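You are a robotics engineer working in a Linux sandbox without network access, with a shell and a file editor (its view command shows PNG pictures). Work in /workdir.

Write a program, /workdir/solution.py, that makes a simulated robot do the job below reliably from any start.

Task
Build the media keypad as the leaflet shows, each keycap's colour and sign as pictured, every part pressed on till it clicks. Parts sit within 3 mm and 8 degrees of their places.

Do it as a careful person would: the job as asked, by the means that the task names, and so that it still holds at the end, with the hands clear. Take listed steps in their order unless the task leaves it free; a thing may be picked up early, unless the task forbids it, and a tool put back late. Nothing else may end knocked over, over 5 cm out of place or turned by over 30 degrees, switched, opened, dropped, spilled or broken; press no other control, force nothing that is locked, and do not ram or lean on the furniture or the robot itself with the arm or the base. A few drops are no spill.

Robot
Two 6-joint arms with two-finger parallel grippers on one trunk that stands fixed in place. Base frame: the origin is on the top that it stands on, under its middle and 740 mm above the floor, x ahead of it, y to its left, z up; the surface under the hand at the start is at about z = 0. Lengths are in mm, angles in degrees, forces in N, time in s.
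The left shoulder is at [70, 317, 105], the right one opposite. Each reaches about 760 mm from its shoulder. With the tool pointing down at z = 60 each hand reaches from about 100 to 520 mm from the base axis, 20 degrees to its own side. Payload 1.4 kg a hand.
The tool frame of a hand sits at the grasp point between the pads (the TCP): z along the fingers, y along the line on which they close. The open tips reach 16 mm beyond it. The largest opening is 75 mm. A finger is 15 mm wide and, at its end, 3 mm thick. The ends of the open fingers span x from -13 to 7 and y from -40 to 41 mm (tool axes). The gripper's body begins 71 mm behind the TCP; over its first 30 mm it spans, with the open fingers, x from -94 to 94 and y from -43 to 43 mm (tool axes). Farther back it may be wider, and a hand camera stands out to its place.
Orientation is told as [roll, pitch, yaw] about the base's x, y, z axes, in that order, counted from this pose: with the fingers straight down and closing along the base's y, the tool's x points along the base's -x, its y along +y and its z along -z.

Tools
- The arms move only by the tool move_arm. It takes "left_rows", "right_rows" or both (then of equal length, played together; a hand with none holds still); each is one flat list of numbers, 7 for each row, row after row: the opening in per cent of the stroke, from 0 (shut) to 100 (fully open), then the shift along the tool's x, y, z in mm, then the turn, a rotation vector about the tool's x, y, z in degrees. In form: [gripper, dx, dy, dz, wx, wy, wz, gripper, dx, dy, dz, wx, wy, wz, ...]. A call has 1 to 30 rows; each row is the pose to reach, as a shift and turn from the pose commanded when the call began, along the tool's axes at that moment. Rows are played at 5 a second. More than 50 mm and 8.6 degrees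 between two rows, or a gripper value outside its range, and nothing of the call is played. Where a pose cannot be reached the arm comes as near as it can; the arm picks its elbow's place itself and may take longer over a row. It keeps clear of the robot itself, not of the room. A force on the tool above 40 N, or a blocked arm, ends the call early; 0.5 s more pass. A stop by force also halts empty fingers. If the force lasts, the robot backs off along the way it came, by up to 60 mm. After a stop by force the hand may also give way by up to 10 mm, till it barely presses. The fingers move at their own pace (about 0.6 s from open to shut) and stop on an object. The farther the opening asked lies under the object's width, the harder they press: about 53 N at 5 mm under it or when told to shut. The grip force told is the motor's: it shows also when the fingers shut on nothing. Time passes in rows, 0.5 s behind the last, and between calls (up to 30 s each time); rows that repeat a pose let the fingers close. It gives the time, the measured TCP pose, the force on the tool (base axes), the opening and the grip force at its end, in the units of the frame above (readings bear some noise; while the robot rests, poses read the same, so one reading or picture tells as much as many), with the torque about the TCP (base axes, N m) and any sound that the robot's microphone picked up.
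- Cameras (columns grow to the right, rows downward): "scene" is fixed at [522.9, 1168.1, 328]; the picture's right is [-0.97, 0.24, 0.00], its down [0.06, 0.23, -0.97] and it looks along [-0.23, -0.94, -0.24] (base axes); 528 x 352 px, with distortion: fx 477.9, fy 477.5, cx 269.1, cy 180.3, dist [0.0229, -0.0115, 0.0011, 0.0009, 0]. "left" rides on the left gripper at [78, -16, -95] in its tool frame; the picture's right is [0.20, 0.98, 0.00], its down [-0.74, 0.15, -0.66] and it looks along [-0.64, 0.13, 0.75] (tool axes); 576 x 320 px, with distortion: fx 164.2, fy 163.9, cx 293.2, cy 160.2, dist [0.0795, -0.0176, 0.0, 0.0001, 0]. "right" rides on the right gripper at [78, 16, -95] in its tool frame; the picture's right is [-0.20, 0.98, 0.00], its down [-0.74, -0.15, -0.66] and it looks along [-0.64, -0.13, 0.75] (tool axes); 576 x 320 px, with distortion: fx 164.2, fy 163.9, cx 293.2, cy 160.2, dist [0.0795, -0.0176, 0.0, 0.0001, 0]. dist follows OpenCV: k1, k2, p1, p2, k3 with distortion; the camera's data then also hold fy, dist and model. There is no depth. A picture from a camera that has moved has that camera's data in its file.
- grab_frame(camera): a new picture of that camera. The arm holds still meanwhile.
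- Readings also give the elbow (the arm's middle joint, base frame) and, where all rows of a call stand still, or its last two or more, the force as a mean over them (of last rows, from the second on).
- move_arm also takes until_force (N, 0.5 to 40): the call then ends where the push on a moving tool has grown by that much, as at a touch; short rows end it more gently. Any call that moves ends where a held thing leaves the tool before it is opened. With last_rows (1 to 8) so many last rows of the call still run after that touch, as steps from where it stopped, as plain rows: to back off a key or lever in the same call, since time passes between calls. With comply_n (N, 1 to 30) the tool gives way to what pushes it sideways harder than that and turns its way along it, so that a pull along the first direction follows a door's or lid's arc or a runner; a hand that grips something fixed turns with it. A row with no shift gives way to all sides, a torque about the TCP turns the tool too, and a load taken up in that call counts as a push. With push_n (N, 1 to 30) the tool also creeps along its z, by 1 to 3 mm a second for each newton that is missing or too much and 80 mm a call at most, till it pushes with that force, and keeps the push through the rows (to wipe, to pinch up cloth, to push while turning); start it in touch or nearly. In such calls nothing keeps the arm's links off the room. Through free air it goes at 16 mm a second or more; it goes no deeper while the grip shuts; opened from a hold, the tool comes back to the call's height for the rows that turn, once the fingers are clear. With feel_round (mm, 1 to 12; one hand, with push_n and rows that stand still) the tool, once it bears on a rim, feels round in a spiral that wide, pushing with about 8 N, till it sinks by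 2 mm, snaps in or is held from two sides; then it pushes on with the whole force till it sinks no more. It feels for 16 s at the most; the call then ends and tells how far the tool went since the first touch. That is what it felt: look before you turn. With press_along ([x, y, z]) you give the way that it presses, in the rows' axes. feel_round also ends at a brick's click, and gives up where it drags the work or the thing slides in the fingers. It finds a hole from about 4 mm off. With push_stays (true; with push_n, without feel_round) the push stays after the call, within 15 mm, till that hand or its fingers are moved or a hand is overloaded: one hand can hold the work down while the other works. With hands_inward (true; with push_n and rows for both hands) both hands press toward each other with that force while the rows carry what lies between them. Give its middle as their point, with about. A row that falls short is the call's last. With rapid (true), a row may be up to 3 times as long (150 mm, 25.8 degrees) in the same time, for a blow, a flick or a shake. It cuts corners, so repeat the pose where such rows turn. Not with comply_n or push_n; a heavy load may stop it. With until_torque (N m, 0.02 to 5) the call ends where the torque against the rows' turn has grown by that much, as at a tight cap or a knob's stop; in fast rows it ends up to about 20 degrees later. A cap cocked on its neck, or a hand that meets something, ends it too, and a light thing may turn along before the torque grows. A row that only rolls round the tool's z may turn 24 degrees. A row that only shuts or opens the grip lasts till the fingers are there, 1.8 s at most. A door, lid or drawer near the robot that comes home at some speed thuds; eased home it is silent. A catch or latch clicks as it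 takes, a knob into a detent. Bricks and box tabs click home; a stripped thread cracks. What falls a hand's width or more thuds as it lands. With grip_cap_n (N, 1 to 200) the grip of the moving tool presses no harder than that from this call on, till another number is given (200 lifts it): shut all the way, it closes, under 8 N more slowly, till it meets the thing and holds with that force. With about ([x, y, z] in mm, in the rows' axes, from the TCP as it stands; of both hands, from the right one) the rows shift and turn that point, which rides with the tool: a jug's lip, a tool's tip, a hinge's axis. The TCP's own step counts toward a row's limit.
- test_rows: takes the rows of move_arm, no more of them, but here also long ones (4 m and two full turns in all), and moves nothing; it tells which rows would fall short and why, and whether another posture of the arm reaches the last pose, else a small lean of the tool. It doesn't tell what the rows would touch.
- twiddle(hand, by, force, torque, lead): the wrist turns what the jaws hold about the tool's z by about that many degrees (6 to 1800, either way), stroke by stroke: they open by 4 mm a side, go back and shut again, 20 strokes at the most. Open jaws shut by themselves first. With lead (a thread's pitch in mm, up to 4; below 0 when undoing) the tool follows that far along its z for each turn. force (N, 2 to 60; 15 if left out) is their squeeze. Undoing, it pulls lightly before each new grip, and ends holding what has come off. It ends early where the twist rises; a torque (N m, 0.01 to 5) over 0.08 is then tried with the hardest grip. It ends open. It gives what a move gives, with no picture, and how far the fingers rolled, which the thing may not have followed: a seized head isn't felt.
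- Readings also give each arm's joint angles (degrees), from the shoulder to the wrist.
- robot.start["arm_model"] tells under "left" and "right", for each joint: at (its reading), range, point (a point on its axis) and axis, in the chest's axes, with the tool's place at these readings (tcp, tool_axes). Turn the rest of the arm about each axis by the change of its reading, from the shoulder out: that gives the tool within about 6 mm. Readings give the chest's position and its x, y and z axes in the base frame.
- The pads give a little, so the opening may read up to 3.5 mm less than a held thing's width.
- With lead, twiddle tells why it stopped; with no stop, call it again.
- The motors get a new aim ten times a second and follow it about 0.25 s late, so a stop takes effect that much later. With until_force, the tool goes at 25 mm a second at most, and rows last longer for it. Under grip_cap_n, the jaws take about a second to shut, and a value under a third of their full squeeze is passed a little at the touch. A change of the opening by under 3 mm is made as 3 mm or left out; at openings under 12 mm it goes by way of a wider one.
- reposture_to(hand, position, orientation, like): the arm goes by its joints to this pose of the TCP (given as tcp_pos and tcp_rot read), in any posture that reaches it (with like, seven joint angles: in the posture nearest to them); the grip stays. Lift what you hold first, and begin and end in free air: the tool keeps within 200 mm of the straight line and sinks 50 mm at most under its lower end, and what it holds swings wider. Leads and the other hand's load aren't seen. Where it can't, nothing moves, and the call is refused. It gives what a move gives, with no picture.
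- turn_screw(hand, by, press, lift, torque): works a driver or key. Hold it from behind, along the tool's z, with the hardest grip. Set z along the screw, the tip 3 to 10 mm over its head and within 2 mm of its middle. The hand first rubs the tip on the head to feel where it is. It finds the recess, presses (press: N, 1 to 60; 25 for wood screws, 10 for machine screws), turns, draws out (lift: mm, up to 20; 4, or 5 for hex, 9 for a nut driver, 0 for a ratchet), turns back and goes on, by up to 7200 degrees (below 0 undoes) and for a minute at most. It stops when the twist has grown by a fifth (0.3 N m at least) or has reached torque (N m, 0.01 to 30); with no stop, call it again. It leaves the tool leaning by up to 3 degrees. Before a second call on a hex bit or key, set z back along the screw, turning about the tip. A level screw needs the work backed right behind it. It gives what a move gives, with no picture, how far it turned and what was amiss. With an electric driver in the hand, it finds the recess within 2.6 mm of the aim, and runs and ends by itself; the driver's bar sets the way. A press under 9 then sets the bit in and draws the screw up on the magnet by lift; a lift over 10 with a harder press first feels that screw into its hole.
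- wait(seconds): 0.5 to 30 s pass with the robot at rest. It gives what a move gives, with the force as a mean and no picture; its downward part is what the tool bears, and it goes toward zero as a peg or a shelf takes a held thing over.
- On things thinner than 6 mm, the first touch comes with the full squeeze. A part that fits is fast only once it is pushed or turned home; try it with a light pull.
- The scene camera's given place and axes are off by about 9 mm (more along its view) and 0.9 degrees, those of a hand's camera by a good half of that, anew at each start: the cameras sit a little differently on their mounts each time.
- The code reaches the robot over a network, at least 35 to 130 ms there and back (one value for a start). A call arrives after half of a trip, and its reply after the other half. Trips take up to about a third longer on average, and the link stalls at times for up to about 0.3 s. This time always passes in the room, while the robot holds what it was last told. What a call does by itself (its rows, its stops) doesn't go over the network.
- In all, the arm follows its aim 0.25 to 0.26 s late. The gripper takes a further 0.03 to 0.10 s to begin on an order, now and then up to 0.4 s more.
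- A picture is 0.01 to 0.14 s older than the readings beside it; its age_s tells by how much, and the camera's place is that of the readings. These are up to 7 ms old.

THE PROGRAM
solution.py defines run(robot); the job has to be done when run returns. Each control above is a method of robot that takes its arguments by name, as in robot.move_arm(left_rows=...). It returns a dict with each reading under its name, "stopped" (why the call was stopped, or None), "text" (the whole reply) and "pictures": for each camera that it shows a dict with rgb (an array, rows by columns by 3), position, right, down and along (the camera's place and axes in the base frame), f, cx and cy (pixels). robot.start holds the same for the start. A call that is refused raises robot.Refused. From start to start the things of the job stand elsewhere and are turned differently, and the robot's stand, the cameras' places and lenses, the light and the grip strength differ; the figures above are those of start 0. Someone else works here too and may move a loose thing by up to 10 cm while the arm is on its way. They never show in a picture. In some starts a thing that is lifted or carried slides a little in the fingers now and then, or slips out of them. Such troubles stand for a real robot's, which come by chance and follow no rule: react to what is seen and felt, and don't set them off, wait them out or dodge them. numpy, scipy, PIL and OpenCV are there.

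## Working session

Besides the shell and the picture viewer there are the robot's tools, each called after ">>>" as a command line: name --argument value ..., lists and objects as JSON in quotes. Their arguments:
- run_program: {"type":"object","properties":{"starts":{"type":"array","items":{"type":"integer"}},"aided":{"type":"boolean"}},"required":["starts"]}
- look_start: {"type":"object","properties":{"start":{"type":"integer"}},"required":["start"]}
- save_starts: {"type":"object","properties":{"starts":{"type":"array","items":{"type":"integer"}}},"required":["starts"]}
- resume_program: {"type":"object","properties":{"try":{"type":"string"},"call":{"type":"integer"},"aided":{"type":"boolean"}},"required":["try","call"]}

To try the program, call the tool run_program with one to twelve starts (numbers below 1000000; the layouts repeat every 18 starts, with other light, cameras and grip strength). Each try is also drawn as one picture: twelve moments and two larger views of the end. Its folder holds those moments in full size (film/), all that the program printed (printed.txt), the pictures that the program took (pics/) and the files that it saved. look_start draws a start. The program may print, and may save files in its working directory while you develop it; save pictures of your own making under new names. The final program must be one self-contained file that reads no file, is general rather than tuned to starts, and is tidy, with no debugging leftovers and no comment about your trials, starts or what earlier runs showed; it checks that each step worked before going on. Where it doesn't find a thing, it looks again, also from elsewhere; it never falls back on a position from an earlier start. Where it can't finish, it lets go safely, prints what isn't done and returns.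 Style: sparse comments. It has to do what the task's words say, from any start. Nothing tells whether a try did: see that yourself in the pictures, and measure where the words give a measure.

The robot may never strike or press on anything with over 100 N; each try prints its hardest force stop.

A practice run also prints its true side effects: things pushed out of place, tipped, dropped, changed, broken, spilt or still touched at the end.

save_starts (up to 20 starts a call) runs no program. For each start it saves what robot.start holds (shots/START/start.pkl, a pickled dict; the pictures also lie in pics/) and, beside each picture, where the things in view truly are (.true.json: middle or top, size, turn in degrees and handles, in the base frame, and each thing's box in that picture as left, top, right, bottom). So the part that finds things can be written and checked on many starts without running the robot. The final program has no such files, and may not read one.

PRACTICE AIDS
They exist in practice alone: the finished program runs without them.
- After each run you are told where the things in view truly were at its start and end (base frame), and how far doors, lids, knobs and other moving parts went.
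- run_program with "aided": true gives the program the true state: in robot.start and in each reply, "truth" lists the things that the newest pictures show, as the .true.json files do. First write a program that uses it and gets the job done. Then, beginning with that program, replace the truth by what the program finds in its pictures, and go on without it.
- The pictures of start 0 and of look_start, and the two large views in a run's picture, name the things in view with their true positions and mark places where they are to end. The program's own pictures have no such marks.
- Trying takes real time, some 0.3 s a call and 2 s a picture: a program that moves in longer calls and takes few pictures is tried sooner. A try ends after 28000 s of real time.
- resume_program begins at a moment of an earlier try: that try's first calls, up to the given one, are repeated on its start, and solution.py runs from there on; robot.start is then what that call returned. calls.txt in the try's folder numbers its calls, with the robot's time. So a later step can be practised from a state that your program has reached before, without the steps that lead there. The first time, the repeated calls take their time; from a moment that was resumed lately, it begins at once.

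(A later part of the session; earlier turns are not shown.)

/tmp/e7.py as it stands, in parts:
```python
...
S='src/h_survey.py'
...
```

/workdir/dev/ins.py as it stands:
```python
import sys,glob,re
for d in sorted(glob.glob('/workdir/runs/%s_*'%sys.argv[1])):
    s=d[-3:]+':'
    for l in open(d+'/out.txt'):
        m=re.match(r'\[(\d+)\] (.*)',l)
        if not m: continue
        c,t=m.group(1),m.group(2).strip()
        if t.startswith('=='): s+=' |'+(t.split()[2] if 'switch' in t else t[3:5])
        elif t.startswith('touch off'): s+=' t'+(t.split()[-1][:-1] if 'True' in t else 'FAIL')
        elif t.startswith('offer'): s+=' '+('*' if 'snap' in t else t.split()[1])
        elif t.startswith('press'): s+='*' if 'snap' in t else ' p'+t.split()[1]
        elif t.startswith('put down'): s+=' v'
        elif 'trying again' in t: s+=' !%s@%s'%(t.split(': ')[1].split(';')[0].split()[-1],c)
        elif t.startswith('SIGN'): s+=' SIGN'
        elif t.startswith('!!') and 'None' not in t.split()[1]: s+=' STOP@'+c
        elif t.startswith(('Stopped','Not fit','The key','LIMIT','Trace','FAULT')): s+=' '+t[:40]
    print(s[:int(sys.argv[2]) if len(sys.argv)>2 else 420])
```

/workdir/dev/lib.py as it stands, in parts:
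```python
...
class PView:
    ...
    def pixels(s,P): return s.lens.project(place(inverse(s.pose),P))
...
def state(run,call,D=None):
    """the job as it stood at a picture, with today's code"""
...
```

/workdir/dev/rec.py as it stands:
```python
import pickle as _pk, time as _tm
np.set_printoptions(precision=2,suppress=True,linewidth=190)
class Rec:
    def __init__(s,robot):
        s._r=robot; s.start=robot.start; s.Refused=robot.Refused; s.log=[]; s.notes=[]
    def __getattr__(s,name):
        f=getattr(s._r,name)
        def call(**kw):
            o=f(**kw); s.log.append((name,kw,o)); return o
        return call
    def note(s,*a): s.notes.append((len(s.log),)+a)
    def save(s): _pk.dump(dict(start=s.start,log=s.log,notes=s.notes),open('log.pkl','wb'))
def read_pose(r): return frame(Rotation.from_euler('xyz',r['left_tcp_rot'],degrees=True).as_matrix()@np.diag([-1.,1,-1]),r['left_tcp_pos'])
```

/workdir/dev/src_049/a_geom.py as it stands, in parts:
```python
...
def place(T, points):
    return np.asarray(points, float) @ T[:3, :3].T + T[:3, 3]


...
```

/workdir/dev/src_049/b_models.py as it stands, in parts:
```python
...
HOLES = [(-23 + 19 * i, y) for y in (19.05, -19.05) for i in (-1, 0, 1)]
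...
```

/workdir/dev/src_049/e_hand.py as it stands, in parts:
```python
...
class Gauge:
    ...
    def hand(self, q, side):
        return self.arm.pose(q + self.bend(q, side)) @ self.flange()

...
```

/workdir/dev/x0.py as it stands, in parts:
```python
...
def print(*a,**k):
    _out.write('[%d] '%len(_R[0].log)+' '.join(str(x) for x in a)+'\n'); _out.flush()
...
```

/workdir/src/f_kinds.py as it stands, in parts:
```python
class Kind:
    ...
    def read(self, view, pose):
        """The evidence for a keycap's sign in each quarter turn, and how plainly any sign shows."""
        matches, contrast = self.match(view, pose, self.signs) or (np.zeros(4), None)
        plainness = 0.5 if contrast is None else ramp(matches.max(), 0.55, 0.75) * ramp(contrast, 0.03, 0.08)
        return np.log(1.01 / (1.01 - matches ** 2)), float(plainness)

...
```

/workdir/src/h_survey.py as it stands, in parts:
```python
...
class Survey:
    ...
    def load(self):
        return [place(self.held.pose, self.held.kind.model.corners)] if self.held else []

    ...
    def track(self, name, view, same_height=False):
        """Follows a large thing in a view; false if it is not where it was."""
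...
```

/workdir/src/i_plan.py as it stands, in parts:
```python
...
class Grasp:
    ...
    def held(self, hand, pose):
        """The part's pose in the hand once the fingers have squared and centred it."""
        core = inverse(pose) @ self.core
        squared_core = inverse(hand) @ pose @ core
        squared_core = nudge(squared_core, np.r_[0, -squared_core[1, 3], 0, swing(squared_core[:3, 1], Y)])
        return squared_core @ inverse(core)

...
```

```bash
cd /workdir && python dev/ins.py 052 1200; python dev/ins.py 051 900; python dev/ins.py 044 900; cat src/i_plan.py | sed -n 1,70p
```

```text
315: |1 t0.0 1.1* |2 t-1.3 1.1* |3 t-0.5 1.2* |4 v t-0.2 0.5* |5 v t-0.6 0.8* |6 v t-0.5 0.8* |bl t-0.4 * |gr t-0.0 * |pu t0.3 * |ye t0.3 * |re t0.7 * |wh t0.6 * |di t-0.7 * |kn t2.6 * The keypad is built.
316: |1 t0.1 2.3* |2 t0.1 0.8* |3 t0.2 0.9* |4 v t1.2 0.7* |5 v t-0.9 0.8* |6 v t-0.6 0.9* |bl t0.7 * |gr t-0.2 * |pu t-0.5 * |ye t-0.0 * |re t-0.7 * |wh t-0.3 * |di v t0.3 * |kn t-0.4 * The keypad is built.
317: |1 t-1.6 6.2 6.3 6.5 6.1 6.1 6.2 6.6 5.9 v t-1.9 5.9 v t-1.4 1.0* |2 t-2.4 6.2 0.3* |3 v t-1.4 0.7* |4 v t-1.6 1.1* |5 v t-1.1 1.0* |6 v t-1.0 5.5 0.8* |bl v t-0.7 * |gr t-0.9 * |pu v t-1.2 * |ye t-0.3 4.5 * |re t-0.8 * |wh t0.0 * |di t-0.3 * |kn t-0.3 * The keypad is built.
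318: |1 t-1.8 0.8* |2 t-2.0 1.2* |3 t-1.0 0.8* |4 v t-1.8 0.7* |5 v t-2.1 0.7* |6 v t-1.4 1.6* |bl t-1.4 * |gr t-0.7 * |pu v t-1.1 * |ye t-1.2 * |re t-0.5 * |wh t-1.1 * |di v t-2.0 * |kn t-1.5 * The keypad is built.
319: |1 t0.0 2.2* |2 t0.5 2.0* |3 v t-0.9 1.0* |4 v t0.1 0.7* |5 v t-0.6 0.6* |6 v t-0.7 0.9* |bl v t0.3 * |gr t0.5 * |pu v !something@484 t-0.6 * |ye t-0.3 * |re v t-0.1 * |wh t0.2 * |di v t0.1 * |kn !something@701 t-0.9 * The keypad is built.
320: |1 t-1.2 1.1* |2 t-0.6 1.4* |3 t-0.7 1.0* |4 v t-1.5 1.1* |5 v t-1.5 0.5* |6 v t-1.4 0.6* |bl v t0.4 * |gr t-0.4 * |pu v t-1.2 * |ye t-0.7 * |re t-0.4 * |wh t-1.2 * |di v t-0.9 * |kn t-1.1 * The keypad is built.
321: |1 t-0.1 2.1* |2 !something@83 v t-1.2 0.7* |3 v t-1.6 0.4* |4 t-1.0 6.0 0.3* |5 v t-1.9 1.1* |6 t-0.3 1.1* |bl t-0.5 * |gr t-1.0 * |pu t-1.0 * |ye t-1.3 * |re t-0.4 * |wh t-0.3 * |di t-0.3 * |kn t-2.6 10.3 * The keypad is built.
322: |1 t-0.8 0.8* |2 t-0.7 0.6* |3 v t-0.9 0.6* |4 v t-0.4 0.8* |5 v t-0.3 1.6* |6 v t0.6 0.9* |bl t0.2 * |gr t-0.2 * |pu t-0.1 * |ye t-0.6 * |re t0.1 * |wh t0.3 * |di t-0.4 * |kn t0.1 * The keypad is built.
309: |1 !out@36 !was@42 t-2.5 0.9* |2 !out@99 !was@105 v t-2.0 0.7* |wh !out@187 !was@193 v t-1.3 * |gr !out@269 !was@275 v v t-0.9 * |di v !out@410 !was@416 v v v t-0.1 6.7 6.8 * |kn !out@554 !was@564 t1.1 * The keypad is built.
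310: |1 !out@34 !was@44 v v t-0.9 2.5* |2 v !out@160 !was@170 v t-2.3 0.5* |wh !was@245 !out@267 !was@273 v v v t-0.8 5.0 * |gr !out@402 !was@408 t-0.5 * |di !out@463 !was@469 t-0.5 * |kn !out@563 !was@572 v t-2.1 * The keypad is built.
311: |1 !out@35 !was@43 v t-1.3 0.6* |2 !out@125 !was@133 v t-1.4 1.5* |wh !out@207 !was@215 !was@227 t-1.1 * |bl !out@277 !was@285 v t-0.8 3.7 v v v v v v t-1.7 * |di !out@491 !was@499 v v t-0.7 * |kn !out@587 !was@593 t-0.0 * The keypad is built.
312: |1 !out@29 v t0.1 0.8* |2 !out@116 !was@124 t-0.4 1.3* |wh !was@181 !out@195 !was@205 !was@223 !something@234 !something@242 t0.5 * |pu !out@296 !was@306 t-1.0 * |di v !out@379 t0.4 5.8 5.8 * |kn !out@470 !was@476 v t-2.1 * The keypad is built.
313: |1 !out@42 !was@48 v t-2.3 1.2* |2 v !out@156 !was@164 v t-2.9 1.1* |wh !out@245 !was@253 t-1.5 * |pu !out@298 !was@306 v t-1.1 * |di !out@386 !was@394 v v t-1.3 * |kn !out@486 !was@492 !something@506 v !something@540 v t0.0 * The keypad is built.
314: |1 !out@40 !was@46 t0.1 0.6* |2 !out@104 !was@110 v t-0.3 1.0* |wh !out@190 !was@196 !was@208 !was@221 !something@231 v v t-0.1 * |bl !out@317 !was@323 v !something@349 v v t0.0 * |di v !out@460 !was@466 t1.3 * |kn !out@515 !was@525 t0.8 * The keypad is built.
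269: |1 t-1.8 3.8 v t0.1 1.0* |2 t-0.2 1.4* |3 v t-0.1 0.5* |4 v STOP@254 !out@254 t0.4 5.8 0.6* |5 v t0.1 0.8* |6 v t1.3 0.8* |bl t0.4 * |gr t0.1 * |pu t2.1 * |ye t0.0 * |re t0.3 * |wh t-0.1 * |di t0.2 * |kn t-0.7 * The keypad is built.
290: |1 t-1.7 2.4* |2 v t-1.2 0.9* |3 v t-1.4 0.7* |4 !something@191 !nothing@213 !something@226 v t-1.2 1.8* |5 v t-0.7 0.6* |6 v t-0.8 1.1* |bl t-0.1 * |gr t-0.0 * |pu t-0.5 * |ye t-0.9 * |re t-0.6 * |wh t-0.8 * |di v t0.9 * |kn t0.1 * The keypad is built.
291: |1 t-0.4 1.3* |2 t-0.1 1.2* |3 t-0.1 0.9* |4 v t-0.2 0.5* |5 v t0.7 0.8* |6 v t-0.4 1.0* |bl v t0.0 * |gr t-1.0 * |pu v t-0.1 * |ye t0.2 * |re v t-0.4 * |wh STOP@622 !out@622 !was@626 !was@647 !was@653 !was@659 !was@673 !was@705 v t-0.5 * |di v t1.1 6.8 6.7 * |kn t2.7 * The keypad is built.
292: |1 t-1.0 0.5* |2 v t-0.7 1.5* |3 v t-1.2 6.5 6.1 0.9* |4 !nothing@210 v t-1.1 1.3* |5 v t-0.7 0.7* |6 v t-0.7 0.7* |bl t-0.9 * |gr t-0.1 * |pu t1.1 * |ye t-0.0 5.9 6.2 t1.1 * |re t0.7 * |wh t-0.4 * |di t-0.2 * |kn t-1.1 * The keypad is built.
293: |1 t-1.7 1.0* |2 t-1.2 6.0 0.8* |3 v t-2.0 1.1* |4 t-2.2 4.2 v t-1.6 1.9* |5 v t-1.1 2.0* |6 v t-1.6 1.0* |bl t0.5 * |gr STOP@419 !out@420 t0.1 * |pu t-0.5 * |ye t-0.2 * |re t-0.6 * |wh t-0.1 * |di t-0.3 * |kn t1.6 * The keypad is built.
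294: |1 t-1.8 0.8* |2 t-1.5 0.6* |3 v t-1.9 1.2* |4 v t-1.4 0.8* |5 v t-1.6 0.9* |6 v t-1.0 1.1* |bl t-0.7 * |gr t-0.3 * |pu v t-0.5 * |ye t0.3 * |re t-0.1 * |wh t-0.5 * |di v t-0.4 * |kn t-0.7 * The keypad is built.
295: |1 t-0.0 1.1* |2 t-3.5 2.2* |3 v t-1.4 1.1* |4 v t-1.5 0.9* |5 v t-1.3 1.7* |6 v t-0.5 0.9* |bl t-0.7 * |gr t-1.1 * |pu t0.4 * |ye t-0.0 * |re t-0.6 * |wh t-0.6 * |di !was@578 tFAIL t-4.6 4.6* |kn t1.5 * The keypad is built.
296: |1 t0.7 2.6* |2 v t-0.2 0.9* |3 v t0.2 1.1* |4 v t0.2 1.1* |5 t1.1 0.5* |6 t0.7 1.5* |bl t0.2 * |gr v t0.1 * |pu t-0.0 * |ye t-0.4 * |re t-0.3 * STOP@556 |wh t-0.0 * |di v t0.8 * |kn t2.1 * The keypad is built.
def hand_frame(closing, pitch):
    """The hand's attitude that closes along a direction, pitched away from its camera."""
    down = unit(closing * closing[2] - Z)
    return frame(np.c_[cross(closing, down), closing, down]) @ spin(0, -pitch, 0)


PITCHES = (0, 7, -7, 14, -14, 21, -21, 28, -28, 34, -34, 40, 45, 50)
UPS = np.array([hand_frame(Y, pitch)[2, :3] for pitch in PITCHES[:-1]])


class Held:
    """A part between the fingers: its pose in the hand, and whether that is known well."""

    def __init__(self, kind, pose, sure=True, votes=0):
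        self.kind, self.pose, self.sure, self.votes, self.baulked = kind, pose, sure, votes, False

    def reread(self, view):
        """Reads a keycap's sign again; true if it now seems to point another way."""
        if not self.kind.marks:
            return False
        votes = self.votes + self.kind.read(view, view.hand @ self.pose)[0]
        self.votes, self.pose = np.roll(votes, -votes.argmax()), self.pose @ spin(0, 0, 90 * votes.argmax())
        return votes.argmax() > 0


class Grasp:
    def __init__(self, kind, core, faces, closing, pitch, aside):
        self.kind, self.core, self.faces, self.pitch = kind, core, faces, pitch
        self.width, self.skew = faces[1], angle(closing, core[:3, 1])
        attitude = hand_frame(closing, pitch)
        deeper = max(abs(pitch) / 20, abs(pitch) / 7 - 2)
        point = core[:3, 3] + Z * (kind.tips - faces[2] / 2 - deeper) + cross(closing, -Z) * aside
        self.pose = shift(*point) @ attitude @ shift(-1.85 - 6 * np.clip(pitch / 30, -1, 1), 0, -16)
        self.align = np.r_[0, 0, 0, swing(core[:3, 1], closing)]

    def held(self, hand, pose):
        """The part's pose in the hand once the fingers have squared and centred it."""
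        core = inverse(pose) @ self.core
        squared_core = inverse(hand) @ pose @ core
        squared_core = nudge(squared_core, np.r_[0, -squared_core[1, 3], 0, swing(squared_core[:3, 1], Y)])
        return squared_core @ inverse(core)

    def cover(self):
        """The area of a gripped face that lies on a pad."""
        length, _, height = self.faces
        x, _, z = place(inverse(self.pose) @ self.core, FACE * (length, 0, height)).T
        return length * height * float(((z < 15.5) & (x < 7.5) & (x > z - 20)).mean())


FACE = box_points((-0.45, 0, -0.44), (0.45, 0, 0.44), (10, 1, 8))


class Planner:
    """Chooses grasps, ways into the case, and places to put a part down for a better grasp."""

    def __init__(self, survey):
        self.survey, self.room, self.hand = survey, survey.room, survey.hand
        self.failed, self.left = [], []

    def insertion(self, site, held, slack=3.0):
        """The seated part's pose in the case that suits the hand best, or None."""
        if place(inverse(held), TIPS)[:, 2].min() < -3.2 or site.kind is SWITCH and held[0, 2] > 0.18:
            return None
        options, load, case = [], [place(held, site.kind.model.corners)], self.survey.places["case"]
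        for a in range(0, 360, 360 // site.kind.fold):
            way = site.pose @ spin(0, 0, a) @ inverse(held)
            pose, bare = case @ way, case @ shift(*site.bare - site.pose[:3, 3]) @ way
            poses = pose, self.room.above(pose, load), self.room.above(bare, load)
            if (angle(way[:3, 2], -Z) < 18 and (abs(way[1, 1]) > 0.9 or site.at not in HOLES)
                    and self.room.reaches(*poses, slack=slack)):
```

```bash
cd /workdir && sed -n 70,203p src/i_plan.py; sed -n 1,70p src/h_survey.py; grep -n "" runs/052_start317/out.txt | sed -n 1,75p | cut -c1-220
```

```text
                    and self.room.reaches(*poses, slack=slack)):
                options.append((abs(self.hand.joints(pose)[5]), a))
        return site.pose @ spin(0, 0, min(options)[1]) if options else None

    def candidates(self, kind, pose, exact):
        round_part = kind.fold > 4
        for a in range(0, 360, 15 if round_part else 90):
            core = pose @ spin(0, 0, a) @ shift(0, 0, kind.core[2] / 2)
            faces, axis = np.array(kind.core)[[1, 0, 2] if a % 180 == 90 else [0, 1, 2]], core[:3, 1]
            slope = 90 - angle(axis, Z)
            twists = (0,) if exact or round_part and pose[2, 2] > 0.8 else (0, 14, -14, 27, -27)
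            for twist, rise in itertools.product(twists, {slope} if exact else {slope, 0, 10, -10}):
                closing = turn(Z * (heading(axis) + twist)) @ turn(-Y * rise) @ X
                if abs(rise) < 32 and angle(closing, axis) < 30:
                    for pitch, aside in itertools.product(PITCHES, (0,) if exact else (0, 4, -4)):
                        grasp = Grasp(kind, core, faces, closing, pitch, aside)
                        grasp.inside = grasp.held(grasp.pose, pose)
                        left = math.degrees(math.acos(min((UPS @ grasp.inside[:3, :3] @ kind.home).max(), 1)))
                        grasp.direct = grasp.skew < 3 and not aside and angle(grasp.inside[:3, 2], -Z) < 15.5
                        grasp.cost = (grasp.skew / 7 + abs(pitch) / 25 + abs(rise) / 8 + abs(aside) / 3
                                      + max(left - 10, 0) / 8 + 6 * (not grasp.direct))
                        yield grasp

    def weigh(self, grasp, site, pose, blocks):
        """Adds what the surroundings cost, lifting the grasp clear of them."""
        if not self.room.reaches(grasp.pose, self.room.above(grasp.pose)):
            return math.inf
        corners = place(inverse(grasp.pose) @ pose, grasp.kind.model.corners)
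        nominal, options = grasp.pose, []
        for spare, aside, extra in ((4.5, 2.5, 0), (3, 1.8, 1.5), (2.2, 1.0, 4)):
            opening = 2 * (np.abs(corners[:, 1]).max() + spare)
            points = place(nominal, np.vstack([fingers_at(opening, (opening + grasp.width) / 2, grasp.width), BODY]))
            room = self.room.headroom(blocks, points, aside)
            lift = max(0.5 - room, 0)
            grasp.pose = shift(0, 0, lift) @ nominal
            cover = grasp.cover()
            edgy = self.room.headroom(blocks, place(nominal, fingers_at(opening)), -1) > room + 1
            if cover > 1.5:
                cost = extra + max(22 - cover, 0) / 5 + 8 / cover + 2 * edgy
                options.append((cost, spare, opening, lift, None if edgy else room + lift))
        if not options:
            return math.inf
        cost, grasp.spare, grasp.opening, lift, grasp.drop = min(options, key=lambda option: option[0])
        grasp.pose = shift(0, 0, lift) @ nominal
        held = grasp.held(grasp.pose, pose)
        if grasp.direct and self.insertion(site, held, -12) is None:
            cost += 6 if self.insertion(site, held, 0) is None else 2
        steps = [offset(grasp.pose, other) for other in self.failed]
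        cost += 3 * sum(norm(step[:2]) < 12 and norm(step[3:]) < 12 for step in steps)
        q = self.hand.joints(grasp.pose)
        return grasp.cost + cost + max(12 - self.hand.arm.room(q), 0) / 8 + max(STRAIGHT + 10 - q[2], 0) / 15

    def grasp(self, site, pose, part=None, exact=False, like=None):
        """The best grasp of a part lying at a pose, or None."""
        blocks, queue = self.room.blocks(pose[:3, 3], part), []
        for number, grasp in enumerate(self.candidates(site.kind, pose, exact)):
            grasp.cost += 0 if like is None else min(norm(offset(grasp.pose, like.pose)[3:]) / 10, 2)
            heapq.heappush(queue, (grasp.cost, number, False, grasp))
        while queue and queue[0][0] < math.inf:
            _, number, weighed, grasp = heapq.heappop(queue)
            if not weighed:
                grasp.cost = self.weigh(grasp, site, pose, blocks)
                heapq.heappush(queue, (grasp.cost, number, True, grasp))
            elif self.hand.clears(grasp.pose):
                return grasp
        return None

    def stroke(self, part):
        """Where the shut hand, leant far outward, sets down behind a distant part and draws it to."""
        spot, blocks = part.centre * (1, 1, 0), self.room.blocks(part.centre, part)
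        if norm(spot - self.room.arm.root) < 620:
            return None, None
        facing = shift(*spot) @ spin(0, 0, heading(spot - self.room.arm.root))
        points = np.vstack([fingers_at(0), box_points((-94, -43, -101), (94, 43, -71), (9, 2, 2))])
        for way, behind, swerve, lean, yaw in itertools.product(
                (80, 60, 40), (1.3, 0.7), (0, 30, -30), range(35, 61, 5), (90, -90)):
            path = [facing @ spin(0, 0, swerve) @ shift(x, 0, 0) for x in np.linspace(0, -way, 6)]
            beyond = facing[:3, :3] @ turn(Z * swerve) @ X * behind * part.kind.radius
            attitude = frame(facing[:3, :3]) @ spin(0, -lean, 0) @ spin(0, 0, yaw) @ DOWN @ shift(-1.85, 0, -16.8)
            poses = [shift(*step[:3, 3] + beyond) @ attitude for step in path]
            if (all(block.gap([step[:3, 3] for step in path]) > 1.5 * part.kind.radius for block in blocks)
                    and all(self.room.headroom(blocks, place(pose, points), 4) > -3 for pose in poses)
                    and self.room.reaches(poses[0], raised(poses[0], 28), self.room.above(poses[-1]))):
                return poses[0], poses[-1]
        return None, None

    def spots(self):
        """Free places on the table, the roomiest first."""
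        root, options = self.room.arm.root, []
        green = 5 * cv2.distanceTransform(np.pad(np.uint8(self.survey.green > 0.5), (0, 1)), cv2.DIST_L2, 5)
        for reach, towards in itertools.product(range(220, 420, 20), range(-55, 70, 5)):
            spot = root + turn(Z * towards) @ X * reach
            free = min(gap(self.room.blocks(spot) + list(self.room.tall.values()), [spot + 2 * Z]), 60,
                       green[max(int(spot[0] / 5), 0), max(int(spot[1] / 5), 0)])
            if free > 25:
                tried = sum(norm((pose[:3, 3] - spot)[:2]) < 40 for pose in self.failed)
                way = norm(spot - self.hand.pose[:3, 3])
                options.append((abs(reach - 310) / 8 + way / 40 + 20 * tried - free, spot))
        chosen = []
        for _, spot in sorted(options, key=lambda option: option[0]):
            if all(norm(spot - other) > 60 for other in chosen):
                chosen.append(spot)
        return chosen[:5]

    def put_down(self, site, held):
        """The hand's pose that leaves the part on the table as handy as can be."""
        kind, options = held.kind, []
        corners = place(held.pose, kind.model.corners)
        points = np.vstack([corners, fingers_at(self.hand.width, self.hand.width + 10)])
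        for rank, spot in enumerate(self.spots()):
            blocks = self.room.blocks(spot)
            for yaw in (0, 30, -30, 60, -60, 90, -90):
                closing = turn(Z * (heading(spot - self.room.arm.root) + yaw)) @ Y
                attitudes = [hand_frame(closing, pitch) for pitch in PITCHES[:-1]]
                tried = 0
                for attitude in sorted(attitudes, key=lambda T: angle((T @ held.pose)[:3, :3] @ kind.home, Z)):
                    middle = kind.centre(attitude @ held.pose)
                    pose = shift(*(spot - middle)[:2], -place(attitude, points)[:, 2].min()) @ attitude
                    rest, doubt = kind.settled(pose @ held.pose)
                    if (tried < 2 and doubt < 1 and self.room.headroom(blocks, place(pose, BODY), 8) > 8
                            and self.room.headroom(blocks, place(pose, points), 8) > -0.1
                            and self.room.reaches(pose, self.room.above(pose, [corners]))):
                        tried += 1
                        after = self.grasp(site, rest, exact=True)
                        again = sum(norm(offset(pose, other)[3:]) < 20 for other in self.left)
                        cost = rank + 5 * doubt + abs(yaw) / 60 + 2 * again + (after.cost if after else 30)
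                        options.append((cost, pose, rest))
            if options and min(option[0] for option in options) < rank + 5:
                break
        if not options:
            raise Stuck("no free place to put a part down")
        return min(options, key=lambda option: option[0])[1:]


class Stuck(Exception):
    """A step could not be done."""


class Survey:
    """Finds the things on the table, and gauges the arm on the case and the holder."""

    HEIGHTS = {"case": CASE_HEIGHT, "holder": HOLDER_HEIGHT}
    ENOUGH = {"case": 0.5, "holder": 0.6, "tray": 0.68, "leaflet": 0.45}

    def __init__(self, robot):
        self.robot, self.hand = robot, Hand(robot)
        self.room = Room(self.hand)
        self.scene = View(robot.start["pictures"]["scene"])
        self.views, self.places, self.seated, self.mistaken = [], {}, [], []
        self.held, self.dropped = None, False
        self.probes = {"case": case_probes(), "holder": holder_probes(), "tray": tray_probes(),
                       "leaflet": leaflet_probes()}
        self.grid = np.dstack(np.meshgrid(np.arange(0.0, 800, 5), np.arange(0.0, 800, 5), [0], indexing="ij"))
        self.green = np.zeros(self.grid.shape[:2], np.float32)

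    @property
    def load(self):
        return [place(self.held.pose, self.held.kind.model.corners)] if self.held else []

    def look(self):
        view = self.hand.look()
        self.views = self.views[-11:] + [view]
        near = np.linalg.norm(self.grid - view.pose[:3, 3], axis=2) < 420
        self.green = np.maximum(self.green, near * view.sample(view.looks["table"] * view.valid, self.grid))
        return view

    def look_at(self, point, distance, yaw=0, pitch=10, beyond=20):
        pose = self.room.lookout(np.asarray(point, float), distance, yaw, pitch, beyond, self.load)
        if pose is not None:
            self.room.travel(pose, self.load)
        return self.look()

    def sweep(self, yaw=0):
        """Views of all the table within reach."""
        for reach, headings in ((220, (60, 15, -30, -70)), (400, (-15, 15, 45)), (560, (40, 15))):
            for towards in headings:
                yield self.look_at(self.room.arm.root + turn(Z * (towards + yaw / 5)) @ X * reach, 100, yaw)

    def seek(self, name, views, near=None, radius=130):
        """The likeliest place of a large thing, with its score."""
        centre, radius = (self.room.arm.root, 700) if near is None else (near[:3, 3], radius)
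        yaws = np.arange(0, 360 if name in ("case", "leaflet") else 180, 4)
        if name in self.hand.gauge.marks:
            yaws = heading(self.places[name][:3, 0]) + np.arange(-44, 45, 4)
        elif name == "leaflet" and near is not None:
            yaws = heading(near[:3, 0]) + np.arange(-8, 9, 4)
        _, rough = next(search(views, self.probes[name], centre, radius, 5.0, yaws))
        return self.adjust(name, views, rough, 12)

    def adjust(self, name, views, pose, radius):
        yaws = heading(pose[:3, 0]) + np.arange(-5, 5.1)
        return next(search(views, self.probes[name], pose[:3, 3], radius, 1.5, yaws))

    def set(self, name, pose, margin=14):
        self.places[name] = pose = level(pose, self.HEIGHTS.get(name, 0)) if name != "case" else pose
        foot = level(pose, 0)
        if name == "leaflet":
            half = 200 + margin
            self.room.tall[name] = Block(foot @ leaflet_face(), (-half, 0, -120), (half, 297, 0), margin)
            self.room.low[name] = [Block(foot, (-210, -96, 0), (210, 96, 3))]
        elif name == "tray":
            self.room.low[name] = [Block(foot, (-115, -65, 0), (115, 65, TRAY_FLOOR))]
            self.room.low[name] += [Block(foot, (x - w, y - d, 0), (x + w, y + d, 9)) for x, y, w, d in (
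                (113, 0, 3, 65), (-113, 0, 3, 65), (0, 63, 115, 3), (0, -63, 115, 3))]
1:[2] found case [395 306 -90]
2:[2] agreed 1 of 1 ['[9 9]']
3:[4] agreed 2 of 2 ['[7 7]']
4:[6] agreed 3 of 3 ['[12 12]']
5:[8] agreed 4 of 4 ['[11 11]']
6:[11] found holder [514 515 47]
7:[11] agreed 1 of 1 ['[11 11 9 9]']
8:[13] agreed 2 of 2 ['[10 10 7 7]']
9:[15] agreed 3 of 3 ['[8 8 10 10]']
10:[17] found tray [171 197 51]
11:[17] survey {'case': '[368 316 -92]', 'holder': '[512 514 -133]', 'tray': '[171 197 51]', 'leaflet': '[511 53 -135]'} [('kno', '[123 142]', 0.9), ('pur', '[136 198]', 0.9), ('yel', '[173 167]', 0.9), ('blu', '[166 236
12:[17] == switch 1 t 52 cpu 46
13:[20]    track holder [-3.6 0.0 0.0 0.2] c 0.10
14:[20]   examine [447.3 413.3 8.0] y50 t0 m0.54 fl(0, False) lean0 moved 3.8 
15:[20]   grasp c3.0 p7 sk0 o25 cov28 drop None r404
16:[26]   grip err [1.5 1.3 -0.2] dz 0.0
17:[28]    hold step [-0.3 -0.1 0.1] [0.0 0.1 0.6] at [2.3 -0.1 16.2] w 14.6 sure True
18:[31]    track case [1.2 -0.8 -0.0 -0.2] c 0.10
19:[31]    hold step [0.9 0.6 -0.1] [0.1 0.1 0.0] at [3.2 0.5 16.0] w 14.6 sure True
20:[34]      settled part [-0.1 -8.3 7.7] t1 F0
21:[35]      sink part [0.3 -10.4 4.4] t1 F3
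22:[36]   touch off True [1.1 -0.2 -1.6]
23:[38]    track case [-0.5 0.2 -0.0 -0.1] c 0.09
24:[38]    hold step [-0.6 0.3 0.1] [0.1 0.2 0.0] at [3.7 0.6 14.5] w 14.6 sure True
25:[39]      settled part [-0.2 0.8 9.6] t0 F-0
26:[40]      sink part [0.0 0.2 5.5] t1 F6
27:[41]      wiggled part [0.8 1.1 5.1] t2 F10
28:[41]   offer 6.2 
29:[42]   TUG False
30:[45]    track case [-0.4 -0.1 0.0 0.0] c 0.09
31:[45]    hold step [0.1 -0.1 0.0] [-0.0 0.1 -0.2] at [3.8 0.5 14.5] w 14.6 sure True
32:[49]      unsettled part [0.7 0.3 8.9] t1 F0
33:[53]      unsettled part [-0.4 -0.2 8.4] t1 F-0
34:[54]      sink part [-0.6 0.4 5.5] t1 F7
35:[55]      wiggled part [-0.0 0.8 5.2] t2 F10
36:[55]   offer 6.3 
37:[56]   TUG False
38:[59]    track case [0.2 1.1 0.0 0.2] c 0.09
39:[59]    hold step [0.1 -0.1 0.0] [0.0 0.1 -0.1] at [3.8 0.5 14.5] w 14.6 sure True
40:[63]      unsettled part [0.3 0.3 9.0] t0 F0
41:[66]      settled part [0.7 1.1 8.1] t0 F-1
42:[67]      sink part [0.8 0.5 5.6] t1 F5
43:[68]      wiggled part [0.8 1.4 5.4] t2 F9
44:[68]   offer 6.5 
45:[69]   TUG False
46:[72]    track case [0.2 -1.3 0.0 -0.2] c 0.09
47:[72]    hold step [0.0 -0.0 0.0] [-0.0 0.1 -0.1] at [3.7 0.6 14.6] w 14.6 sure True
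48:[76]      unsettled part [-1.0 0.4 9.2] t0 F0
49:[76]      settled part [-1.0 0.4 9.2] t0 F0
50:[77]      sink part [0.3 -0.3 5.5] t0 F4
51:[78]      wiggled part [0.2 0.4 5.1] t1 F10
52:[78]   offer 6.1 
53:[79]   TUG False
54:[82]    track case [-0.1 0.8 0.0 0.2] c 0.09
55:[82]    hold step [0.1 -0.1 0.0] [-0.0 0.1 -0.2] at [3.8 0.5 14.5] w 14.6 sure True
56:[85]      settled part [-0.1 -0.2 9.3] t0 F-2
57:[86]      sink part [-0.5 -0.4 5.6] t1 F5
58:[87]      wiggled part [-0.1 0.9 5.1] t2 F10
59:[87]   offer 6.1 
60:[88]   TUG False
61:[91]    track case [-0.3 -0.4 0.0 -0.2] c 0.09
62:[91]    hold step [-0.1 0.1 0.0] [0.0 0.1 0.1] at [3.6 0.7 14.6] w 14.6 sure True
63:[92]      settled part [-0.3 0.9 8.7] t0 F-0
64:[93]      sink part [-0.3 0.3 5.6] t1 F4
65:[94]      wiggled part [-0.3 1.8 5.2] t2 F9
66:[94]   offer 6.2 
67:[95]   TUG False
68:[98]    track case [0.5 -0.4 0.0 -0.0] c 0.09
69:[98]    hold step [-0.0 0.1 0.0] [0.0 0.2 0.0] at [3.7 0.7 14.6] w 14.6 sure True
70:[99]      settled part [2.0 0.5 8.3] t1 F0
71:[100]      sink part [1.7 0.6 5.6] t1 F4
72:[101]      wiggled part [1.7 1.5 5.3] t2 F9
73:[101]   offer 6.6 
74:[102]   TUG False
75:[105]    track case [-0.3 1.2 0.0 0.2] c 0.08
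```

```bash
cd /workdir && cat dev/lib.py dev/fits.py; sed -n 70,237p src/h_survey.py | grep -n "def track" -A32; grep -n "class Site" -A40 src/*.py | cut -d- -f3- | head -60; ls runs/052_start317 runs/052_start317/pics | head -30
```

```text
import os; os.environ["OPENBLAS_NUM_THREADS"]="1"
import sys,pickle,time
sys.path.insert(0,'/workdir/dev')
import view as V
for f in ('a_geom','b_models','c_fit','d_arm','d_view','e_hand','f_kinds','f_things','g_room','h_survey','i_plan','j_job'): exec(open(f'/workdir/src/{f}.py').read(),globals())
np.set_printoptions(precision=2,suppress=True,linewidth=170)
cv2.setNumThreads(1)
_l={}

class PView:
    def __init__(s,pic,pose=None):
        k=(pic['f'],pic['cx']); 
        if k not in _l: _l[k]=Lens(pic)
        s.lens=_l[k]; s.rgb=pic['rgb'].astype(np.float32)
        s.pose=frame(squared(np.c_[pic['right'],pic['down'],pic['along']]),pic['position']) if pose is None else pose
        s.valid=np.ones(s.lens.shape,np.float32); s.ground=s.valid.copy(); s.light=1.0
    def pixels(s,P): return s.lens.project(place(inverse(s.pose),P))
def toolT(r): return frame(Rotation.from_euler('xyz',r['left_tcp_rot'],degrees=True).as_matrix()@np.diag([-1.,1,-1]),r['left_tcp_pos'])
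def show(fit,k=4,i=0):
    p=fit.patches[i]; m,w,dr,_,_=p.compare(fit.pose)
    im=np.hstack([p.rgb,dr*(0.3+0.7*w[...,None]),128+2*m*w[...,None]]).clip(0,255).astype(np.uint8)
    return cv2.resize(im[::-1,::-1],None,fx=k,fy=k,interpolation=cv2.INTER_NEAREST)
def calibrate(build,g,groups,poses,free,rounds=5,soft=30,sig=1.0,rot=0.05,every=3,P0=None):
    """groups: list of lists of views sharing one pose; build(g) or build(g,view)"""
    g=np.array(g,float); g0=g.copy(); poses=list(poses); n=len(free); P0=P0 or list(poses)
    B=(lambda g,k:build(g,k)) if build.__code__.co_argcount==2 else (lambda g,k:build(g))
    for it in range(rounds):
        S=np.eye(n)/sig**2; b=(g0-g)[free]/sig**2; tot=0; back=[]
        for k,vs in enumerate(groups):
            H=np.zeros((n+6,n+6)); r=np.zeros(n+6)
            for v in vs:
                m=B(g,v); ms=[]
                for j in free:
                    gg=g.copy(); gg[j]+=0.1; ms.append(B(gg,v))
                p=Patch(v,m,poses[k],7); e,w,_,_,cl=p.compare(poses[k]); use=(w>0)&(cl<0.995)
                J=[]
                for mm in ms:
                    p.model=mm; J.append((e-p.compare(poses[k])[0])[use]/0.1)
                p.model=m
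                for j in range(6):
                    h=0.1 if j<3 else 0.1*57/m.radius
                    J.append((e-p.compare(nudge(poses[k],np.eye(6)[j]*h))[0])[use]/h)
                J=np.stack(J,-1); er=(e[use]**2).sum(1)/soft**2; W=1/(1+er)/NOISE**2
                JW=(J*W[:,None,None]).reshape(-1,n+6); H+=JW.T@J.reshape(-1,n+6); r+=JW.T@e[use].ravel(); tot+=np.log1p(er).sum()
            K=np.diag([.05]*3+[rot]*3); r[n:]+=K@offset(P0[k],poses[k])
            Hi=np.linalg.inv(H[n:,n:]+K); S+=H[:n,:n]-H[:n,n:]@Hi@H[n:,:n]; b+=r[:n]-H[:n,n:]@Hi@r[n:]; back.append((Hi,H[n:,:n],r[n:]))
        d=np.linalg.solve(S+0.5*np.eye(n),b)*1.3; g[free]+=d
        poses=[nudge(T,Hi@(1.3*r-Hc@d)) for T,(Hi,Hc,r) in zip(poses,back)]
        if it%every==0 or it==rounds-1: print(it,round(tot),g,flush=True)
    print('sd',np.sqrt(np.diag(np.linalg.inv(S))))
    return g,poses
def wire(v,m,T,k=4):
    im=cv2.resize(v.rgb.astype(np.uint8),None,fx=k,fy=k,interpolation=cv2.INTER_CUBIC)
    for p in m.pieces:
        u=(v.pixels(place(T,p.points))+.5)*k-.5
        for a,b in p.edges: cv2.line(im,tuple(u[a].astype(int)),tuple(u[b].astype(int)),(255,0,0) if p.paints[0]!='mask' else (0,0,255))
    return im[::-1,::-1]
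exec(open('/workdir/dev/rec.py').read())
LAY=pickle.load(open('/workdir/dev/layouts.pkl','rb'))
def tr(s,name,z=0): return [shift(o[1],o[2],z)@spin(0,0,o[4]) for o in LAY[s%18] if o[0]==name]
DOWN=spin(0,180,0); BIG=((8,6),(4,6),(2,5),(1,8))
class Replay:
    Refused=KeyError
    """walks a log, keeping a Hand's state"""
    def __init__(s,run):
        s.D=V.load(run); s.start=s.D['start']; s.h=Hand(s); s.i=0; s.tags={n[0]:n[1:] for n in s.D['notes']}
    def grab_frame(s,camera): return s.D['log'][s.i][2]
    def __iter__(s):
        for s.i,(n,k,o) in enumerate(s.D['log']):
            if n=='grab_frame':
                if 'left' in o['pictures']: yield s.i+1,s.tags.get(s.i+1,(None,))[0]
            elif 'left_tcp_pos' in o: s.h.note(o,s.h.q)
def repose(h,v):
    v.hand=h.gauge.hand(v.q,v.side); v.pose=v.hand@h.mount; return v
import glob
def TL(s):
    return LAY[s%18]
def surveyed(run):
    """Survey with all logged views; gauge learnt from case and holder; M maps truth to gauge frame"""
    R=Replay(run); s=int(run.split('start')[1]); S=Survey(R); R.h=S.hand; S.truth={}; S.calls=[]
    for n,t in (('case','keypad case'),('holder','switch holder')): S.set(n,(tr(s,t) or [S.seek(n,[S.scene])])[0] if n=='case' else HOLD(s,R),50)
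    for c,tag in R:
        v=S.look(); v.call=c; k=len(S.views)
        for t in R.D['log'][c-1][2].get('truth',[]):
            if k<14: S.truth.setdefault(t['name'],{})[tuple(np.round(np.array(t['centre'])/12))]=t
        if k<=4: S.measure('case',case_model(),CASE_HEIGHT,v)
        elif k<=7:
            if 'holder' not in S.gauge.marks:
                p=S.places['holder']; S.set('holder',p if abs(wrap(heading(p[:3,0])+135))<90 else p@spin(0,0,180))
            S.measure('holder',holder_model(),12,v)
    for v in S.views: S.hand.locate(v)
    S.M=level(S.gauge.mark('case')@inverse(tr(s,'keypad case',CASE_HEIGHT)[0]),0); S.s=s; S.run=run
    S.truth={k:list(v.values()) for k,v in S.truth.items()}
    return S
RUNS=[d.split('/')[-1] for d in sorted(glob.glob('/workdir/runs/01[67]_*'))]

def HOLD(s,R):
    for n,k,o in R.D['log']:
        for t in o.get('truth',[]):
            if t['name']=='switch holder': return shift(*t['centre'][:2],0)@spin(0,0,t['yaw'])
class Halt(BaseException): pass
def rerun(run,upto):
    """runs the try's own program against its log, up to a call; gives its namespace and job"""
    D=V.load(run); ns={}; cwd=os.getcwd(); os.makedirs('/tmp/rr',exist_ok=True); os.chdir('/tmp/rr')
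    exec(open(f'/workdir/runs/{run}/solution.py').read(),ns)
    class Fake:
        start=D['start']; Refused=Exception; i=0
        def __getattr__(s,name):
            def call(**k):
                if Fake.i>=upto: raise Halt
                Fake.i+=1; assert D['log'][Fake.i-1][0]==name,(Fake.i,name); return D['log'][Fake.i-1][2]
            return call
    try: ns['run'](Fake())
    except Halt: pass
    os.chdir(cwd); return ns,ns['_R'][0].job
def state(run,call,D=None):
    """the job as it stood at a picture, with today's code"""
    R=Replay.__new__(Replay); R.D=D or V.load(run); R.start=R.D['start']; J=Job(R); S=J.survey
    st=[n[2] for n in R.D['notes'] if n[1]=='state' and n[0]==call][0]; h=S.hand
    h.gauge.state,h.gauge.spread,h.gauge.marks=st['gauge']; h.mount=st['mount']; h.q,h.side,h.width=st['q'],st['side'],st['width']; h.balance=st['balance']
    S.seated=SITES[:0]+[s for s in SITES if s.name in st['seated']]; S.probes['case']=case_probes(min(len(S.seated),6)); S.green=st.get('green',S.green)
    for n,p in st['places'].items(): S.set(n,p)
    K={k.name:k for k in KINDS}
    S.room.parts=[Part(K[n],p) for n,p in st['parts']]
    if st['held']: S.held=Held(K[st['held'][0]],st['held'][1])
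    h.stay=lambda *a,**k: True
    R.i=call-1; v=S.look(); v.truth=R.D['log'][call-1][2].get('truth',[]); return J,v
import sys; import view as V, cv2, numpy as np
D=V.load(sys.argv[1]); tag=sys.argv[2]; a,b=int(sys.argv[3]),int(sys.argv[4]); k=int(sys.argv[5]) if len(sys.argv)>5 else 3
N=[n for n in D['notes'] if n[1]=='fit' and n[2]==tag and a<=n[0]<=b]
ims=[V.lab(cv2.resize(n[3],None,fx=k,fy=k,interpolation=cv2.INTER_NEAREST),n[0]) for n in N]
V.sheet(ims,max(1,1600//max(i.shape[1] for i in ims)))
79:    def track(self, name, view, same_height=False):
80-        """Follows a large thing in a view; false if it is not where it was."""
81-        before = self.places[name]
82-        score, rough = self.adjust(name, [view], before, 9)
83-        if score < 0.8 * self.ENOUGH[name]:
84-            return False
85-        slack = (4, 4, 0.4, 0.15, 0.15, 2) if name == "case" else (3, 3, 0.1, 0.05, 0.05, 1)
86-        starts = before, nudge(before, offset(rough, before) * (1, 1, 0, 0, 0, 1))
87-        fits = [self.fit(name, view, start, (4, 4, 0.01, 0.005, 0.005, 2), prior=start) if same_height
88-                else self.fit(name, view, start, slack) for start in starts]
89-        self.set(name, min(fits, key=lambda fit: fit.cost / fit.area).pose)
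90-        return True
91-
92-    def see_leaflet(self, margin):
93-        """Measures the leaflet in the hand's views; a few of them may not show its ends."""
94-        before = self.places.get("leaflet")
95-        score, pose = self.seek("leaflet", [self.hand.locate(view) for view in self.views], before, 60)
96-        if score > self.ENOUGH["leaflet"]:
97-            along = 0 if before is None or len(self.views) > 7 else place(inverse(pose), before[:3, 3])[0]
98-            self.set("leaflet", pose @ shift(along, 0, 0), margin)
99-
100-    def begin(self):
101-        for name in self.probes:
102-            score, pose = self.seek(name, [self.scene])
103-            if score > 0.8 * self.ENOUGH[name]:
104-                self.set(name, level(pose, self.HEIGHTS.get(name, 0)), 50)
105-        self.calibrate("case", 4, ((60, 70, 0, 35), (60, -70, 10, 35), (45, 0, -10, 30), (80, 35, 20, 20),
106-                                   (50, -35, 0, 30)))
107-        self.calibrate("holder", 3, ((70, -60, 25, 20), (70, 60, 25, 20), (90, 0, 20, -20), (80, -30, 30, 0)))
108-        self.find("tray")
109-        self.see_leaflet(14)
110-        for view in self.views[-4:]:
111-            self.notice(self.hand.locate(view), KINDS)
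src/f_kinds.py:101:class Site:
    """A part's place in the case, with heights above it: where the part catches, below which it is surely inside,
    above which it has surely missed, where it meets the rim, where it clears its neighbours, and where it is aimed."""

    def __init__(self, name, kind, at, seat, heights, fine):
        self.name, self.kind, self.pose, self.at, self.fine = name, kind, shift(*at, seat), at, fine
        self.catch, self.inside, self.doubt, self.entry, self.clear, self.watch = heights
        self.pieces = [piece.moved(self.pose) for piece in kind.upper.pieces]
        beside = (at[0], at[1] - math.copysign(9, at[1]), kind.foot)
        self.bare = beside if kind.foot else (54, -36, 0) if kind is KNOB else (38, 12, 0)

    def holds(self, part, case):
        """Whether a part that was seen stands upright in this place."""
        seat = case @ self.pose
        pose = self.kind.sighted(part.pose, part.eye, part.centre, seat[2, 3] + 0.8, True)
        step = offset(pose, seat)
        return norm(step[:2]) < 2.8 and pose[2, 2] > 0.98 and abs(wrap(step[5], 360 / self.kind.fold)) < 10


SITES = [Site(f"switch {i + 1}", SWITCH, at, 0.0, (1.7, 3.4, 3.4, 6.2, 8.7, 10.7), 0.6) for i, at in enumerate(HOLES)]
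SITES += [Site(kind.name, kind, at, 6.6, (1.0, 1.9, 5.5, 3.7, 11.5, 13.5), 0.8) for kind, at in zip(CAPS, HOLES)]
SITES += [Site("display", DISPLAY, SLOT_BODY, 0.0, (5.0, 3.4, 6.1, 6.6, 9.5, 33), 0.45),
          Site("knob", KNOB, SHAFT, 1.0, (1.0, 5.3, 8.5, 10.2, 13, 15), 0.8)]


class Part:
    """A loose part, where it is thought to lie."""

    def __init__(self, kind, pose):
        self.kind, self.merit, self.votes = kind, 1.0, np.zeros(4)
        self.lay(pose)

    def lay(self, pose):
        self.pose, self.centre, self.block = pose, self.kind.centre(pose), prism(place(pose, self.kind.model.corners))

    def refine(self):
        return self


class Sighting(Part):
    """A part as one view shows it: the best of all the ways it could lie at a spot."""
runs/052_start317:
calls.txt
film
film.png
log.pkl
out.txt
pics
printed.txt
solution.py

runs/052_start317/pics:
000_left.json
000_left.png
000_right.json
000_right.png
000_scene.json
000_scene.png
003_left.json
003_left.png
005_left.json
005_left.png
008_left.json
008_left.png
010_left.json
010_left.png
014_left.json
014_left.png
017_left.json
017_left.png
020_left.json
```

```bash
cd /workdir && cat > dev/t130.py <<'E'
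exec(open('/workdir/dev/lib.py').read())
D=V.load('052_start317')
st=[n[0] for n in D['notes'] if n[1]=='state']
print(st[:30])
fits=[(n[0],n[2]) for n in D['notes'] if n[1]=='fit']; print(fits[:40])
ims=[]
for c in (38,59):
    J,v=state('052_start317',c,D); S=J.survey
    S.track('case',v,True)
    im=cv2.resize(v.rgb.clip(0,255).astype(np.uint8),None,fx=6,fy=6,interpolation=cv2.INTER_CUBIC)
    T=S.places['case']
    def poly(P,col):
        u=(v.pixels(P)+.5)*6-.5
        cv2.polylines(im,[np.int32(u)],True,col,1)
    for x,y in HOLES: poly(place(T,[(x+a,y+b,0) for a,b in ((7,7),(7,-7),(-7,-7),(-7,7))]),(255,0,0))
    poly(place(T,[(a,b,0) for a,b in ((64,44),(64,-44),(-64,-44),(-64,44))]),(255,0,0))
    H=v.hand@S.held.pose
    for z,r in ((0,7.8),(-6.2,5.2),(2.8,7.8),(6.4,6.2)): poly(place(H,[(a*r,b*r,z) for a,b in ((1,1),(1,-1),(-1,-1),(-1,1))]),(0,0,255))
    u=((v.pixels(H[None,:3,3])+.5)*6).astype(int)[0]
    ims.append(im[max(u[1]-350,0):u[1]+350,u[0]-400:u[0]+400][::-1,::-1])
cv2.imwrite('/workdir/dev/v.png',np.hstack(ims)[...,::-1])
E
python dev/t130.py
```

```text
[2, 4, 6, 8, 11, 13, 15, 17, 20, 28, 31, 38, 45, 59, 72, 82, 91, 98, 105, 121, 132, 135, 142, 158, 166, 169, 177, 200, 209, 212]
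[]
```

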